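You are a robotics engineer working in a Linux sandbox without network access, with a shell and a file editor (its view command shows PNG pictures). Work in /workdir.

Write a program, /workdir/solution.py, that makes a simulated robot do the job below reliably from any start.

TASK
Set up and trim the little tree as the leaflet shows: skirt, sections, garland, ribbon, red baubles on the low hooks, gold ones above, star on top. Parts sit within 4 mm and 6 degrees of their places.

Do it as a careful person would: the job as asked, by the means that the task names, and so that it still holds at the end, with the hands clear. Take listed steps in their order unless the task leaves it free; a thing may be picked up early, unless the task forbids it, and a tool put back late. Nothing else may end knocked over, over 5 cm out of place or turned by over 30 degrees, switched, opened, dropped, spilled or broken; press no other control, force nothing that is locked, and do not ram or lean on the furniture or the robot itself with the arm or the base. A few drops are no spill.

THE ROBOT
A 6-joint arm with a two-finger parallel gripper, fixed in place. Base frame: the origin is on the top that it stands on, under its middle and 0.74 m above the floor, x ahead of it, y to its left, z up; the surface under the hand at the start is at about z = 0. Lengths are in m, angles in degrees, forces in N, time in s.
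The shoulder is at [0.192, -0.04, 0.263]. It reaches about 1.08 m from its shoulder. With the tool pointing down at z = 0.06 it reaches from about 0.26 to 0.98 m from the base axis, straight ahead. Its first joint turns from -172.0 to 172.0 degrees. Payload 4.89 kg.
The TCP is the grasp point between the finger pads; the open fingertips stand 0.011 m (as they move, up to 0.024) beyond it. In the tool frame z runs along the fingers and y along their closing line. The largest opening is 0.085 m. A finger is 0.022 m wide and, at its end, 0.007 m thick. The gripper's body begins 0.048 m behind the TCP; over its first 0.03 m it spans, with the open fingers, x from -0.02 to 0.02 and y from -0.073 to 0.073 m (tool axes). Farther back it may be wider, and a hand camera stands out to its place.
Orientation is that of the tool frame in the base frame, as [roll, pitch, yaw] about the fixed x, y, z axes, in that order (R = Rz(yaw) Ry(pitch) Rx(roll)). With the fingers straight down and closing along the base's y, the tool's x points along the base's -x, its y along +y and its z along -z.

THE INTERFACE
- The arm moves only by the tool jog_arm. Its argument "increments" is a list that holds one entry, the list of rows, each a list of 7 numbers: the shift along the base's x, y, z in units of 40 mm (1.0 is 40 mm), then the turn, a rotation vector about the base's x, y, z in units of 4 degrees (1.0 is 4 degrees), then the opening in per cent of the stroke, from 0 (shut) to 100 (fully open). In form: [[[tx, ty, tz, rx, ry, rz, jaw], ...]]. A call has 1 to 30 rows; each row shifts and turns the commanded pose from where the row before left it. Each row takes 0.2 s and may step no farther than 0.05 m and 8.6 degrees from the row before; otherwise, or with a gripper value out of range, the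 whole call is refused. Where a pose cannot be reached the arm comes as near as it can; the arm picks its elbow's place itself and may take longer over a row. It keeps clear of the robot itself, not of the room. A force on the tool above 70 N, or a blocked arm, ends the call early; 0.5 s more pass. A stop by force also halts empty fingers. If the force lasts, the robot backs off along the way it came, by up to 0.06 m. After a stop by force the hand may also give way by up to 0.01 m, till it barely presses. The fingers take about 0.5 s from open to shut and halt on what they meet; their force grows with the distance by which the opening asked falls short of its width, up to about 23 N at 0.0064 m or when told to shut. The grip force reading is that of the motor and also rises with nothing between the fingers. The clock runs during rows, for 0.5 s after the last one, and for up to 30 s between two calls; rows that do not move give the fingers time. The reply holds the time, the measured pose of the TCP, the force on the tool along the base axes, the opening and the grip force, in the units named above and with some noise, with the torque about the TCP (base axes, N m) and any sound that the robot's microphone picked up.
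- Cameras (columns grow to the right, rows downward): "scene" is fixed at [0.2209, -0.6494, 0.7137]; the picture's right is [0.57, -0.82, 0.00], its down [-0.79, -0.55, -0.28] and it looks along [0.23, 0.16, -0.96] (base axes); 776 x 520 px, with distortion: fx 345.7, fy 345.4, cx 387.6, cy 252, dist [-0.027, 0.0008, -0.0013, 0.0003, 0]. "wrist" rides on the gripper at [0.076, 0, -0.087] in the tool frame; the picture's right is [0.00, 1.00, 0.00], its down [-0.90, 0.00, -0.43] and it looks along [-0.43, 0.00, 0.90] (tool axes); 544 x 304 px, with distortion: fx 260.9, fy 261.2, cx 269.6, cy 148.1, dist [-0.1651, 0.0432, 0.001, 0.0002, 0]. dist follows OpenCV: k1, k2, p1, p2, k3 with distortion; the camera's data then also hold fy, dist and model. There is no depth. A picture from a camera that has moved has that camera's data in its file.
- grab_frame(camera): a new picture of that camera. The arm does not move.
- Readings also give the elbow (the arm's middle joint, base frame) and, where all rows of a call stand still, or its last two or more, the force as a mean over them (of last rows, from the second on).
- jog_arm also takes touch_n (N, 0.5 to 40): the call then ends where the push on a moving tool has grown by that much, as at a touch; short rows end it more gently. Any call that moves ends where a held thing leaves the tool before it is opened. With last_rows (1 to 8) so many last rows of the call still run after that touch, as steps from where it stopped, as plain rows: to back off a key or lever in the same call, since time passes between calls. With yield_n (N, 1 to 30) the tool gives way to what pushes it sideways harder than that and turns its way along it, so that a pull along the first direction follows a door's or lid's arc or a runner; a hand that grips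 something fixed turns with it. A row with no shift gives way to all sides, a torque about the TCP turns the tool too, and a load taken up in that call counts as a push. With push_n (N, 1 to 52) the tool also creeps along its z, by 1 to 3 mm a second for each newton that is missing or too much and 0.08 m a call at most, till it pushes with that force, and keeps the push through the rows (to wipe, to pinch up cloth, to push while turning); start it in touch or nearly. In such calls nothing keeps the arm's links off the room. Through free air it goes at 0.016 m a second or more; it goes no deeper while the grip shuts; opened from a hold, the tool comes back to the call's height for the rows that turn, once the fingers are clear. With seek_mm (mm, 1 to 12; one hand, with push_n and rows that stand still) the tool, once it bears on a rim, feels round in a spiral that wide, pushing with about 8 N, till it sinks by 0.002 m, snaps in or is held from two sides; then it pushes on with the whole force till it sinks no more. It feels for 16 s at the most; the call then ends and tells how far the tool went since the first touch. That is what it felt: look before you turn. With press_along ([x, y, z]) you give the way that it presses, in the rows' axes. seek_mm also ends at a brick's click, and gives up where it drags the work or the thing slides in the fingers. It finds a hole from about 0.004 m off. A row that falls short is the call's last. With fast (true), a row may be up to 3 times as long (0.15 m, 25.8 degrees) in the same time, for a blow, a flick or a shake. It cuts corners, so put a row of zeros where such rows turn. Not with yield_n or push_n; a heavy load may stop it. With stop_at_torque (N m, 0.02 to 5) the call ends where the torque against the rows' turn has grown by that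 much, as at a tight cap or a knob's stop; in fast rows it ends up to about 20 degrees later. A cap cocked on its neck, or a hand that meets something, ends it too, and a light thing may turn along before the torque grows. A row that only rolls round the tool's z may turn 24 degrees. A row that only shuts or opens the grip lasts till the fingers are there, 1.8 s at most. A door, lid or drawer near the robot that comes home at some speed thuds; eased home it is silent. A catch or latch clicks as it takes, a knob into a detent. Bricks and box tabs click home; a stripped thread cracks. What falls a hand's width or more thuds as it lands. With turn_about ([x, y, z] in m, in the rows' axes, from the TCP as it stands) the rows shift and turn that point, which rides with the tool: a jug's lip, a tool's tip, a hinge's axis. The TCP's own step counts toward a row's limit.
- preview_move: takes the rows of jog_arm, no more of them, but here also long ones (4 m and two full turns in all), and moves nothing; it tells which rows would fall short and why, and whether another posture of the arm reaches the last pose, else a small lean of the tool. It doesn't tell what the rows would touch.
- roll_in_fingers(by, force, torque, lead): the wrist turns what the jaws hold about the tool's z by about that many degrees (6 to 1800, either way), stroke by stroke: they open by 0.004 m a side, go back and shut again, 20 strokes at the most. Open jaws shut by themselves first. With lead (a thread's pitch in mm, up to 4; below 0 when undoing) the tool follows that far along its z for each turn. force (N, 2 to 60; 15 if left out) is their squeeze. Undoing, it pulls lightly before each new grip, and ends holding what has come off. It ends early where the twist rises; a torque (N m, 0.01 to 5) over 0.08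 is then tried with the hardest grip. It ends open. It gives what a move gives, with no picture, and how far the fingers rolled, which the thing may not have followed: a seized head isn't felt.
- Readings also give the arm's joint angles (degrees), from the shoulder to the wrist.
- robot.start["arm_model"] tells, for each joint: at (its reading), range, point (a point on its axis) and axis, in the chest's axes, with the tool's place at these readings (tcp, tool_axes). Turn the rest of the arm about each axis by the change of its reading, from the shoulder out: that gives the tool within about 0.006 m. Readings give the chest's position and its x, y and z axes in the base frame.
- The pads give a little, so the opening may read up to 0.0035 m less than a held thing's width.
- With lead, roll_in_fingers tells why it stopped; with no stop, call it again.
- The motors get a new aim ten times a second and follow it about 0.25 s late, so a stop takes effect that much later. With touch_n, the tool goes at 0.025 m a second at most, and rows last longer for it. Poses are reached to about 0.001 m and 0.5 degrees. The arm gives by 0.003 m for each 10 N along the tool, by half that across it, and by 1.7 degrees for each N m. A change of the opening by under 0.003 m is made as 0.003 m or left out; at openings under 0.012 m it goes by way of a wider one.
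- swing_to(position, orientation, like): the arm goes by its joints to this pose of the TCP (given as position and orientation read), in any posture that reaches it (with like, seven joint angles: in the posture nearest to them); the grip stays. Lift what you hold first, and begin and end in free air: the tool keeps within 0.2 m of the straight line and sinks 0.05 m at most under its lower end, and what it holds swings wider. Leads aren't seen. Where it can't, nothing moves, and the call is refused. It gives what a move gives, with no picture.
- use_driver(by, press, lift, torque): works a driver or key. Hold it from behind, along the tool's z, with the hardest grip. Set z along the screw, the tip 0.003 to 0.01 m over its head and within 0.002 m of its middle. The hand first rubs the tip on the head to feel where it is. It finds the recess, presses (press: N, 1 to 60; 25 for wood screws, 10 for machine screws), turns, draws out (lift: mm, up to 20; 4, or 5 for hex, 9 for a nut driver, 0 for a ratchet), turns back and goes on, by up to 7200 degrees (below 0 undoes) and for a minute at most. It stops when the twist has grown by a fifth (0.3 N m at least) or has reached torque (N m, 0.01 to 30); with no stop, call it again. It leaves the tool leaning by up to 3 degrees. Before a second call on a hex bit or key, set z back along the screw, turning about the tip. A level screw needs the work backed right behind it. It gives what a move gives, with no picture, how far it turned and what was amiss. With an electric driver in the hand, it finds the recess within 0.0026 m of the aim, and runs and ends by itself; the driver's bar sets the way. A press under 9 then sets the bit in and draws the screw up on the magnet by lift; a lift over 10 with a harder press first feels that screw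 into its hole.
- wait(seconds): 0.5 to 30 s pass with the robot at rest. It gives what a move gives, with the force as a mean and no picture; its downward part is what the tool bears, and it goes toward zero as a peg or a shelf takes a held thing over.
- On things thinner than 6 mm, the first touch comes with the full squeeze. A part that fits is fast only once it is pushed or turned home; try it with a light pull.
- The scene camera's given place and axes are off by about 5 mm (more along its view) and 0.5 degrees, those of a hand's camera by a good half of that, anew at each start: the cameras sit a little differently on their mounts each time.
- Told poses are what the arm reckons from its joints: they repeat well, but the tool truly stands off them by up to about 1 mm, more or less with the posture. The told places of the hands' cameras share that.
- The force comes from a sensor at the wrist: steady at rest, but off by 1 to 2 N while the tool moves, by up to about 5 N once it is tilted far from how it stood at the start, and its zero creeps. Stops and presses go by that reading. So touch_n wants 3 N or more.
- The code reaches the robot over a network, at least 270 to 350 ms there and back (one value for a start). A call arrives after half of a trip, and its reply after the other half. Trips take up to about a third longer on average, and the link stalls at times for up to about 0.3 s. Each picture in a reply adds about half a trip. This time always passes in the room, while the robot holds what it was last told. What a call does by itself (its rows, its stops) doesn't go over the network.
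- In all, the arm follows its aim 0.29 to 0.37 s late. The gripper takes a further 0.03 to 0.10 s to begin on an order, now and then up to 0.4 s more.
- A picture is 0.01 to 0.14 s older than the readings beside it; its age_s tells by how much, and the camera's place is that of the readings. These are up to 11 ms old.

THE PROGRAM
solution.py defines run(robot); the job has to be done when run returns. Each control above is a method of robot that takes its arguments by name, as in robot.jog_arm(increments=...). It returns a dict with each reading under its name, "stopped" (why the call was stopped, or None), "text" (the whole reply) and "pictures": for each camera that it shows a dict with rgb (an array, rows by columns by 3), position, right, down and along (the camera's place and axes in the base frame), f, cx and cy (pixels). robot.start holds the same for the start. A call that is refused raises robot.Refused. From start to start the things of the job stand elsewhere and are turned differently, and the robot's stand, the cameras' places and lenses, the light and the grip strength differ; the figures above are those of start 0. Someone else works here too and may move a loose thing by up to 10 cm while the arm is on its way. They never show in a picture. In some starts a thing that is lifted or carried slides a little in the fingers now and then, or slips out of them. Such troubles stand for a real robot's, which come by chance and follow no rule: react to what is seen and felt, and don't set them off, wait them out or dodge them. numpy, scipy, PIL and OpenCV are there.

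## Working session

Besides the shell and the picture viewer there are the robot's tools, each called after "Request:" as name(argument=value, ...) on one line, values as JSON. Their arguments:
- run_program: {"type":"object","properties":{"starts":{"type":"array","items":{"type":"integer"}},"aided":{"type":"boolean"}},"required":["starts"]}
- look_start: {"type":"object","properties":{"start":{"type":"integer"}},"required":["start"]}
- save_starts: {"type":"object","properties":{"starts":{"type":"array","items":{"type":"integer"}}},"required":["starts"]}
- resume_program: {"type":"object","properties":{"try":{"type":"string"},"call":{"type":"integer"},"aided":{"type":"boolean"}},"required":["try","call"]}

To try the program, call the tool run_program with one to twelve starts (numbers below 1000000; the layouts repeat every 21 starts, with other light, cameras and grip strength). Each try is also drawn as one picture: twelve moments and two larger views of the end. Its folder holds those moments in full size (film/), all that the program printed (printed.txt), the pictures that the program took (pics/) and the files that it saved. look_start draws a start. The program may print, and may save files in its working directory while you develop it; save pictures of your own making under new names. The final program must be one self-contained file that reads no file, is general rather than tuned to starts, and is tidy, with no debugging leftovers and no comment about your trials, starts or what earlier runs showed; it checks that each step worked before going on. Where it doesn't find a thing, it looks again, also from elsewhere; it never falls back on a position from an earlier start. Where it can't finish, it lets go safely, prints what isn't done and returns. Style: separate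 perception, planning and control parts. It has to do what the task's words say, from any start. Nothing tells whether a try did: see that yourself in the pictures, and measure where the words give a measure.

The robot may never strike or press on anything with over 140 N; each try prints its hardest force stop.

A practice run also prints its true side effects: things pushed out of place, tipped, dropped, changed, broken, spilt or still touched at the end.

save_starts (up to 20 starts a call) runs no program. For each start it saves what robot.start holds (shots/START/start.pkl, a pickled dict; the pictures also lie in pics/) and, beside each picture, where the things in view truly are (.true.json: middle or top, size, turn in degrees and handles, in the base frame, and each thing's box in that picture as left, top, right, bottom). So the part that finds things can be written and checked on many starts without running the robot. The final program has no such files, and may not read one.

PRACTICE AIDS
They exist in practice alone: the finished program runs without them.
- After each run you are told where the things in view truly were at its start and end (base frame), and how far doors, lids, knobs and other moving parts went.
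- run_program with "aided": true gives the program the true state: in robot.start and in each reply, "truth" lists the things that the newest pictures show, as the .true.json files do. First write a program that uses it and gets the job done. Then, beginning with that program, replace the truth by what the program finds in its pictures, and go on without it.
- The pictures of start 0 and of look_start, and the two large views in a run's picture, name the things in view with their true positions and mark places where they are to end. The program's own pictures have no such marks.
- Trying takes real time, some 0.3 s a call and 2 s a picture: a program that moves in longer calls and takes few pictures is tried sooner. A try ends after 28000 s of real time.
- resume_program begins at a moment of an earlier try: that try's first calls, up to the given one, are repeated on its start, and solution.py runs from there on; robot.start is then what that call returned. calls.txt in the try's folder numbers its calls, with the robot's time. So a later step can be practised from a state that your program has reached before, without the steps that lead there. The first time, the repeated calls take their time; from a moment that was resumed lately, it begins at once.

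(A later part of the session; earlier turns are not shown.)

```bash
cd /workdir && sed -n '/== star/,$p' runs/023_start28/log.txt | cut -c1-190 | head -30; for d in runs/023_start{24,25,29,31,32,33,36}; do sed -n '/== star/,/== final/p' $d/log.txt | grep -E "grip|'touch_n': 12|fix star" | sed -e 's/  */ /g' | cut -c1-150; echo; done
```

```text
== star t 769.3 cpu 57
  # p088_star_stack_locate t 774.5 hand [ 0.177 -0.259  0.152] [-135.  -20.    0.]
     fix tray OK 0.67/168 [ 0.1439 -0.2906  0.    ] yaw 74.4 tilt 0.0  
   grip star [ 90. -68.  -0.] world [164. -68.   0.]
  # p089_star_bring_to_tree_take t 782.8 hand [ 0.228 -0.214  0.047] [164. -68.   0.]
     fix star OK 0.54/57 [ 0.1706 -0.1979  0.01  ] yaw 73.6 tilt 0.0 err -0 0 0 y-0 tilt 0/0 
     jog {'touch_n': 5} t 789.0 [0.1898, -0.2036, 0.0311] left [-0.4  0.1 -0.7] F [1.2, 0.2, 0.3] gap 0.0259 None
  # p090_star_take_gauge t 793.5 hand [ 0.19  -0.204  0.06 ] [163. -68.   0.]
     fix star OK 0.61/37 [ 0.1705 -0.1981  0.0406] yaw 73.3 tilt 0.3 err 1 -0 1 y0 tilt 0/0 change [-0.1  0.4  0.8] [ 0.2 -0.2 -0.2]
  # p091_star_bring_gauge t 804.0 hand [ 0.34  -0.49   0.348] [-10. -68.  -0.]
     fix star OK 0.38/36 [ 0.3574 -0.4934  0.3267] yaw -100.5 tilt 2.3 err -2 -1 -0 y1 tilt 2/0 change [ 0.5 -2.6 -2. ] [-2.1  0.5 -0. ]
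     jog {'touch_n': 12} t 811.2 [0.3426, -0.4902, 0.3317] left [ -0.2   0.2 -23.6] F [-1.5, -0.8, 0.6] gap 0.0178 stopped in row 10: the force on the tool changed by as much as was ask
     jog {'touch_n': 12} t 819.0 [0.3462, -0.4907, 0.3271] left [  0.2   0.7 -19. ] F [-1.7, -1.0, 2.2] gap 0.0178 stopped in row 15: the force on the tool changed by as much as was ask
     jog {'touch_n': 12} t 826.6 [0.344, -0.4871, 0.3273] left [  0.4   0.6 -19.2] F [-1.9, -1.3, 2.6] gap 0.0178 stopped in row 14: the force on the tool changed by as much as was ask
     jog {'touch_n': 12} t 834.1 [0.3402, -0.4864, 0.3276] left [  0.2  -0.1 -19.5] F [-1.1, -1.5, 3.5] gap 0.0178 stopped in row 14: the force on the tool changed by as much as was ask
     jog {'touch_n': 12} t 841.6 [0.3383, -0.4899, 0.3277] left [  0.1  -0.1 -19.6] F [-1.6, -0.9, 2.8] gap 0.0178 stopped in row 14: the force on the tool changed by as much as was ask
     jog {'touch_n': 12} t 849.2 [0.3413, -0.494, 0.3279] left [ -0.9   0.5 -19.8] F [-1.7, -0.6, 2.6] gap 0.0178 stopped in row 14: the force on the tool changed by as much as was ask
     jog {'touch_n': 12} t 856.8 [0.3446, -0.494, 0.3274] left [ -0.2   0.5 -19.3] F [-2.2, -1.0, 3.1] gap 0.0178 stopped in row 14: the force on the tool changed by as much as was ask
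PRINT Trouble: the star does not slide home.
     jog {'touch_n': 10} t 861.5 [0.3077, -0.4872, 0.3548] left [ 0.  -0.  -0.3] F [-1.5, -0.9, 1.1] gap 0.0178 None
  # p092_star_bring_gauge t 870.5 hand [ 0.189 -0.204  0.061] [166. -70.  -1.]
   !! MOVED p092_star_bring_gauge small tree section [-224.  226. -186.  -92.] 79
   !! MOVED p092_star_bring_gauge wired ribbon hoop [-6.  1.  0. -2.] 3
     fix star OK 0.55/43 [ 0.1727 -0.1992  0.0428] yaw 73.7 tilt 19.1 err -1 -0 -0 y4 tilt 19/17 change [-0.7 -1.6  3.1] [-19.4  -0.5  -0.4]
     jog {'touch_n': 8} t 875.4 [0.1894, -0.2039, 0.0385] left [  2.    0.4 -19.1] F [0.2, 0.1, 1.2] gap 0.0175 stopped in row 17: the force on the tool changed by as much as was ask
== star t 881.6 cpu 60
  # p093_star_stack_locate t 885.4 hand [ 0.186 -0.303  0.153] [165. -20.   0.]
   !! MOVED p093_star_stack_locate small tree section [ -5.  -8. -36. -13.] 119
   !! MOVED p093_star_stack_locate middle tree section [ 1. -1.  0. -8.] 0
   !! MOVED p093_star_stack_locate wired ribbon hoop [ 0.  0.  0. -7.] 3
 grip star [ -0. -45. 0.] world [105. -45. -0.]
 fix star OK 0.21/49 [ 0.1884 -0.2015 0.01 ] yaw 104.8 tilt 0.0 err -1 -1 0 y-0 tilt 0/0 
 fix star OK 0.16/42 [ 0.1886 -0.2013 0.0403] yaw 104.7 tilt 0.3 err -0 -0 0 y-0 tilt 0/0 change [0.2 0.1 0.1] [-0.3 0.1 -0.1]
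 fix star OK 0.18/42 [ 0.2783 -0.5512 0.3283] yaw 29.3 tilt 0.5 err -1 -0 0 y-1 tilt 1/0 change [-1.2 0.1 -0. ] [-0.1 -0.6 -0.3]
 jog {'touch_n': 12} t 814.1 [0.2656, -0.5586, 0.3253] left [ 0.4 -0.2 -7.3] F [-0.4, -2.5, -0.7] gap 0.0179 stopped in row 23: the force on the tool 
 fix star OK 0.63/57 [ 0.2797 -0.5506 0.2937] yaw 30.0 tilt 0.0 err -1 -1 -0 y-0 tilt 0/0 

 grip star [-168. 15. -0.] world [-100. 15. 0.]
 fix star OK 0.33/58 [ 0.2382 -0.177 0.01 ] yaw 67.4 tilt 0.0 err 1 0 0 y-1 tilt 0/0 
 fix star OK 0.31/43 [ 0.239 -0.1763 0.0407] yaw 67.5 tilt 0.4 err 0 1 1 y-1 tilt 0/1 change [ 0.7 -0.1 0.7] [ 0.4 -0.1 0.1]
 fix star OK 0.23/42 [ 0.3737 -0.4849 0.3284] yaw 79.8 tilt 0.2 err 1 -0 0 y-0 tilt 0/0 change [0.5 0.1 0.4] [ 0.2 -0.3 -0.1]
 jog {'touch_n': 12} t 793.5 [0.3731, -0.4928, 0.3254] left [ 0. 0.9 -7.3] F [-0.5, 0.3, 2.3] gap 0.0176 stopped in row 23: the force on the tool chan
 fix star OK 0.34/57 [ 0.373 -0.4847 0.2937] yaw 80.0 tilt 0.0 err 0 0 -0 y-0 tilt 0/0 

 grip star [-20. 55. -0.] world [46. 55. 0.]
 fix star OK 0.34/69 [ 0.1957 -0.2008 0.01 ] yaw 65.3 tilt 0.0 err 1 1 0 y-1 tilt 0/0 
 fix star OK 0.29/50 [ 0.1948 -0.2015 0.0404] yaw 65.3 tilt 0.6 err 1 1 0 y-1 tilt 1/0 change [ 0.4 -0. -0.3] [-0.1 -0.6 0.1]
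 fix star OK 0.35/51 [ 0.3025 -0.504 0.3273] yaw 10.0 tilt 3.2 err 3 -0 -1 y-1 tilt 3/1 change [-0.3 0.4 -0.2] [1. 3. 0.1]
 jog {'touch_n': 12} t 823.4 [0.3214, -0.5075, 0.3243] left [ 0.1 -0.1 -7.1] F [0.9, 0.3, 1.4] gap 0.0182 stopped in row 23: the force on the tool cha
 fix star OK 0.65/57 [ 0.3027 -0.504 0.2936] yaw 9.4 tilt 0.0 err 1 1 -0 y-1 tilt 0/0 

 grip star [ 12. -30. 0.] world [104. -30. -0.]
 fix star OK 0.22/46 [ 0.2201 -0.1678 0.01 ] yaw 92.0 tilt 0.0 err 1 -1 0 y-0 tilt 0/0 
 fix star !!NO 0.10/31 [ 0.2207 -0.1673 0.0397] yaw 92.2 tilt 2.2 err 0 -2 -1 y1 tilt 2/0 change [0.6 0. 0.1] [ 0.7 -1.9 -0. ]
 fix star !!NO 0.13/26 [ 0.2927 -0.5169 0.3267] yaw -50.4 tilt 2.2 err -0 0 -1 y2 tilt 2/1 change [ 0.1 0.2 -0.1] [-0.8 2.2 0.2]
 jog {'touch_n': 12} t 793.4 [0.2822, -0.5091, 0.3251] left [ 0.6 0. -5.7] F [-0.9, -0.5, -0.2] gap 0.0175 stopped in row 22: the force on the tool ch
 fix star OK 0.61/57 [ 0.2929 -0.5168 0.2934] yaw -50.3 tilt 0.0 err 1 -1 -1 y1 tilt 0/0 

 grip star [ -0. -15. 0.] world [ 93. -15. -0.]
 fix star OK 0.21/57 [ 0.2111 -0.2699 0.01 ] yaw 93.4 tilt 0.0 err 0 0 0 y-1 tilt 0/0 
 fix star OK 0.15/30 [ 0.2116 -0.2703 0.0401] yaw 93.6 tilt 1.0 err 0 -2 0 y-0 tilt 1/1 change [0.2 0.1 0.5] [-0.1 -0.7 -0.1]
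 fix star OK 0.30/32 [ 0.3656 -0.5138 0.3278] yaw 90.1 tilt 0.6 err 0 -1 -0 y0 tilt 1/1 change [1.1 0.3 0.1] [0. 0.4 0.3]
 jog {'touch_n': 12} t 780.9 [0.3671, -0.523, 0.3255] left [-0.2 0.3 -6.8] F [-0.7, 0.1, 2.5] gap 0.0179 stopped in row 23: the force on the tool chan
 fix star OK 0.34/57 [ 0.3668 -0.5171 0.2942] yaw 89.1 tilt 0.0 err -0 -2 0 y0 tilt 0/0 

 grip star [-20. 55. -0.] world [42. 55. 0.]
 fix star OK 0.34/73 [ 0.1823 -0.1987 0.01 ] yaw 62.7 tilt 0.0 err 0 1 0 y1 tilt 0/0 
 fix star OK 0.32/48 [ 0.1832 -0.1985 0.0398] yaw 62.8 tilt 0.6 err 1 1 -0 y1 tilt 1/1 change [0.1 0.1 0.7] [-0.5 -0.4 -0. ]
 fix star OK 0.41/49 [ 0.312 -0.5079 0.3284] yaw -20.2 tilt 0.2 err 1 -1 0 y-0 tilt 0/1 change [-0.1 -0. -0.2] [-0.1 0.1 -0.1]
 jog {'touch_n': 12} t 861.1 [0.3287, -0.5214, 0.3227] left [-0.3 0.2 -7.4] F [-0.4, -1.1, -0.4] gap 0.0178 stopped in row 23: the force on the tool c
 fix star OK 0.61/57 [ 0.3133 -0.5077 0.2934] yaw -20.2 tilt 0.0 err 0 1 -1 y-0 tilt 0/0 

 grip star [ 12. -65. -0.] world [ 92. -65. -0.]
 fix star OK 0.31/54 [ 0.207 -0.1775 0.01 ] yaw 80.4 tilt 0.0 err 1 0 0 y0 tilt 0/0 
 fix star OK 0.31/33 [ 0.2082 -0.1766 0.0404] yaw 80.7 tilt 4.6 err 1 -2 0 y-2 tilt 5/1 change [ 0.7 -0.2 -0.1] [ 1.3 -4. 0.1]
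 fix star OK 0.15/34 [ 0.3748 -0.4808 0.3277] yaw 9.1 tilt 2.6 err -1 -1 -0 y-2 tilt 3/4 change [-1.4 -0.2 -0.2] [-0.6 2.3 0. ]
 jog {'touch_n': 12} t 763.0 [0.357, -0.4879, 0.3211] left [ 0.1 1. -6.8] F [1.2, -0.5, 3.1] gap 0.0176 stopped in row 23: the force on the tool chang
 fix star OK 0.66/57 [ 0.3755 -0.4803 0.2937] yaw 11.0 tilt 0.0 err 1 1 -0 y0 tilt 0/0 
```

```bash
cd /workdir && grep -h "fix small" runs/023*/log.txt | sed -e 's/  */ /g' | cut -c1-100 | awk '{print $3,$4,$7}' | tr '\n' ';' | cut -c1-2500; echo; sed -n '/== small/,/== red/p' runs/023_start29/log.txt | cut -c1-150 | head -30
```

```text
OK 0.41/182 -0.0557;OK 0.42/182 -0.056;OK 0.55/182 -0.0692;OK 0.56/182 -0.0706;OK 0.40/182 -0.08;OK 0.45/182 -0.0832;OK 0.30/79 -0.0821;OK 0.32/91 -0.083;OK 0.31/74 -0.0822;OK 0.27/74 -0.5505;!!NO 0.17/91 -0.5513;OK 0.20/91 -0.551;OK 0.35/182 -0.0674;OK 0.48/182 -0.0645;OK 0.39/79 -0.0634;OK 0.28/91 -0.0652;OK 0.38/74 -0.0641;OK 0.32/74 -0.4853;!!NO 0.18/91 -0.4853;OK 0.23/91 -0.487;OK 0.50/182 -0.071;OK 0.52/182 -0.0703;OK 0.31/182 -0.0647;OK 0.45/273 -0.0601;OK 0.48/182 -0.0471;OK 0.53/182 -0.0451;OK 0.49/86 -0.0443;OK 0.34/91 -0.0448;OK 0.34/74 -0.0441;OK 0.33/73 -0.4942;OK 0.22/91 -0.4939;OK 0.48/182 -0.0519;OK 0.49/182 -0.0532;!!NO 0.10/77 -0.0686;OK 0.56/91 -0.0532;!!NO 0.15/79 -0.0475;OK 0.56/91 -0.0535;!!NO 0.12/84 -0.0438;OK 0.57/91 -0.0531;OK 0.42/87 -0.0528;OK 0.28/91 -0.053;OK 0.39/74 -0.054;OK 0.30/74 -0.5052;OK 0.25/91 -0.5039;OK 0.45/182 -0.0844;OK 0.45/182 -0.0858;OK 0.31/86 -0.0851;OK 0.32/91 -0.0859;OK 0.38/73 -0.0859;OK 0.29/73 -0.5173;OK 0.21/91 -0.5163;OK 0.42/182 -0.041;OK 0.44/182 -0.0446;OK 0.38/80 -0.0446;OK 0.26/91 -0.0456;OK 0.39/74 -0.0444;OK 0.32/73 -0.5153;!!NO 0.17/91 -0.515;OK 0.21/91 -0.5165;OK 0.43/182 -0.0502;OK 0.49/182 -0.0458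;OK 0.50/79 -0.0441;OK 0.32/91 -0.0457;OK 0.34/74 -0.0453;OK 0.32/75 -0.5074;OK 0.23/91 -0.5077;OK 0.30/182 -0.0578;OK 0.50/273 -0.056;OK 0.40/80 -0.0557;OK 0.31/91 -0.0567;OK 0.40/74 -0.0568;OK 0.28/74 -0.4805;OK 0.19/91 -0.48;

== small section t 303.9 cpu 33
  # p035_small_stack_locate t 309.4 hand [ 0.497 -0.085  0.157] [135. -20.  -0.]
     fix small !!NO 0.10/77 [ 0.4651 -0.0686 -0.    ] yaw 0.2 tilt 0.0 err 0 -15 -1 y-10 tilt 0/0 
  # p036_small_locate_search t 314.4 hand [ 0.497 -0.085  0.343] [135. -20.  -0.]
     fix small OK 0.56/91 [ 0.4662 -0.0532 -0.    ] yaw 9.7 tilt 0.0 err 1 1 -1 y-0 tilt 0/0 
  # p037_small_stack_locate t 318.4 hand [ 0.497 -0.085  0.157] [135. -20.  -0.]
     fix small !!NO 0.15/79 [ 0.4789 -0.0475 -0.    ] yaw -2.6 tilt 0.0 err 14 7 -1 y-13 tilt 0/0 
  # p038_small_locate_search t 322.1 hand [ 0.499 -0.085  0.343] [135. -20.   0.]
     fix small OK 0.56/91 [ 0.466  -0.0535 -0.    ] yaw 9.5 tilt 0.0 err 1 1 -1 y-0 tilt 0/0 
  # p039_small_stack_locate t 325.9 hand [ 0.498 -0.085  0.157] [135. -20.  -0.]
     fix small !!NO 0.12/84 [ 0.4747 -0.0438  0.    ] yaw -3.6 tilt 0.0 err 10 10 -0 y-14 tilt 0/0 
  # p040_small_locate_search t 329.7 hand [ 0.498 -0.086  0.343] [135. -20.   0.]
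     fix small OK 0.57/91 [ 0.466  -0.0531  0.    ] yaw 9.6 tilt 0.0 err 1 1 -0 y-0 tilt 0/0 
  # p041_small_stack_locate t 333.6 hand [ 0.498 -0.085  0.157] [135. -20.   0.]
     fix small OK 0.42/87 [ 0.4668 -0.0528  0.    ] yaw 9.7 tilt 0.0 err 2 1 -0 y-0 tilt 0/0 
   grip small section [-120.   -0.    0.] world [-110.   -0.   -0.]
  # p042_small_bring_to_tree_take t 340.4 hand [ 0.467 -0.053  0.146] [-111.    0.    0.]
     fix small OK 0.28/91 [ 0.4663 -0.053   0.    ] yaw 9.5 tilt 0.0 err 1 1 -0 y-0 tilt 0/0 
     jog {'touch_n': 5} t 346.6 [0.4663, -0.0525, 0.1003] left [-0.  -0.5 -0. ] F [0.5, -0.4, 0.6] gap 0.034 None
  # p043_small_take_gauge t 350.1 hand [ 0.466 -0.053  0.12 ] [-111.    0.    0.]
     fix small OK 0.39/74 [ 0.4667 -0.054   0.0202] yaw 9.3 tilt 0.7 err 1 0 1 y-1 tilt 1/0 change [ 0.3 -1.2  0.3] [-0.7 -0.1 -0. ]
  # p044_small_bring_gauge t 355.9 hand [ 0.304 -0.504  0.349] [-110.    0.   -1.]
     fix small OK 0.30/74 [ 0.3029 -0.5052  0.2497] yaw 10.2 tilt 0.9 err 1 0 1 y0 tilt 1/1 change [-0.5 -1.2  0.4] [-0.7  0.3  0.2]
     jog {'touch_n': 12} t 366.5 [0.3034, -0.5054, 0.3128] left [-0.2  1.2 -7.7] F [0.9, -0.2, 1.5] gap 0.0099 stopped in row 25: the force on the too
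  # p045_small_stack_is_in_place t 377.9 hand [ 0.184 -0.505  0.4  ] [180.  30.  -0.]
     fix small OK 0.25/91 [ 0.3021 -0.5039  0.2119] yaw 10.3 tilt 0.0 err 0 1 -1 y0 tilt 0/0 
== red t 377.9 cpu 36
```

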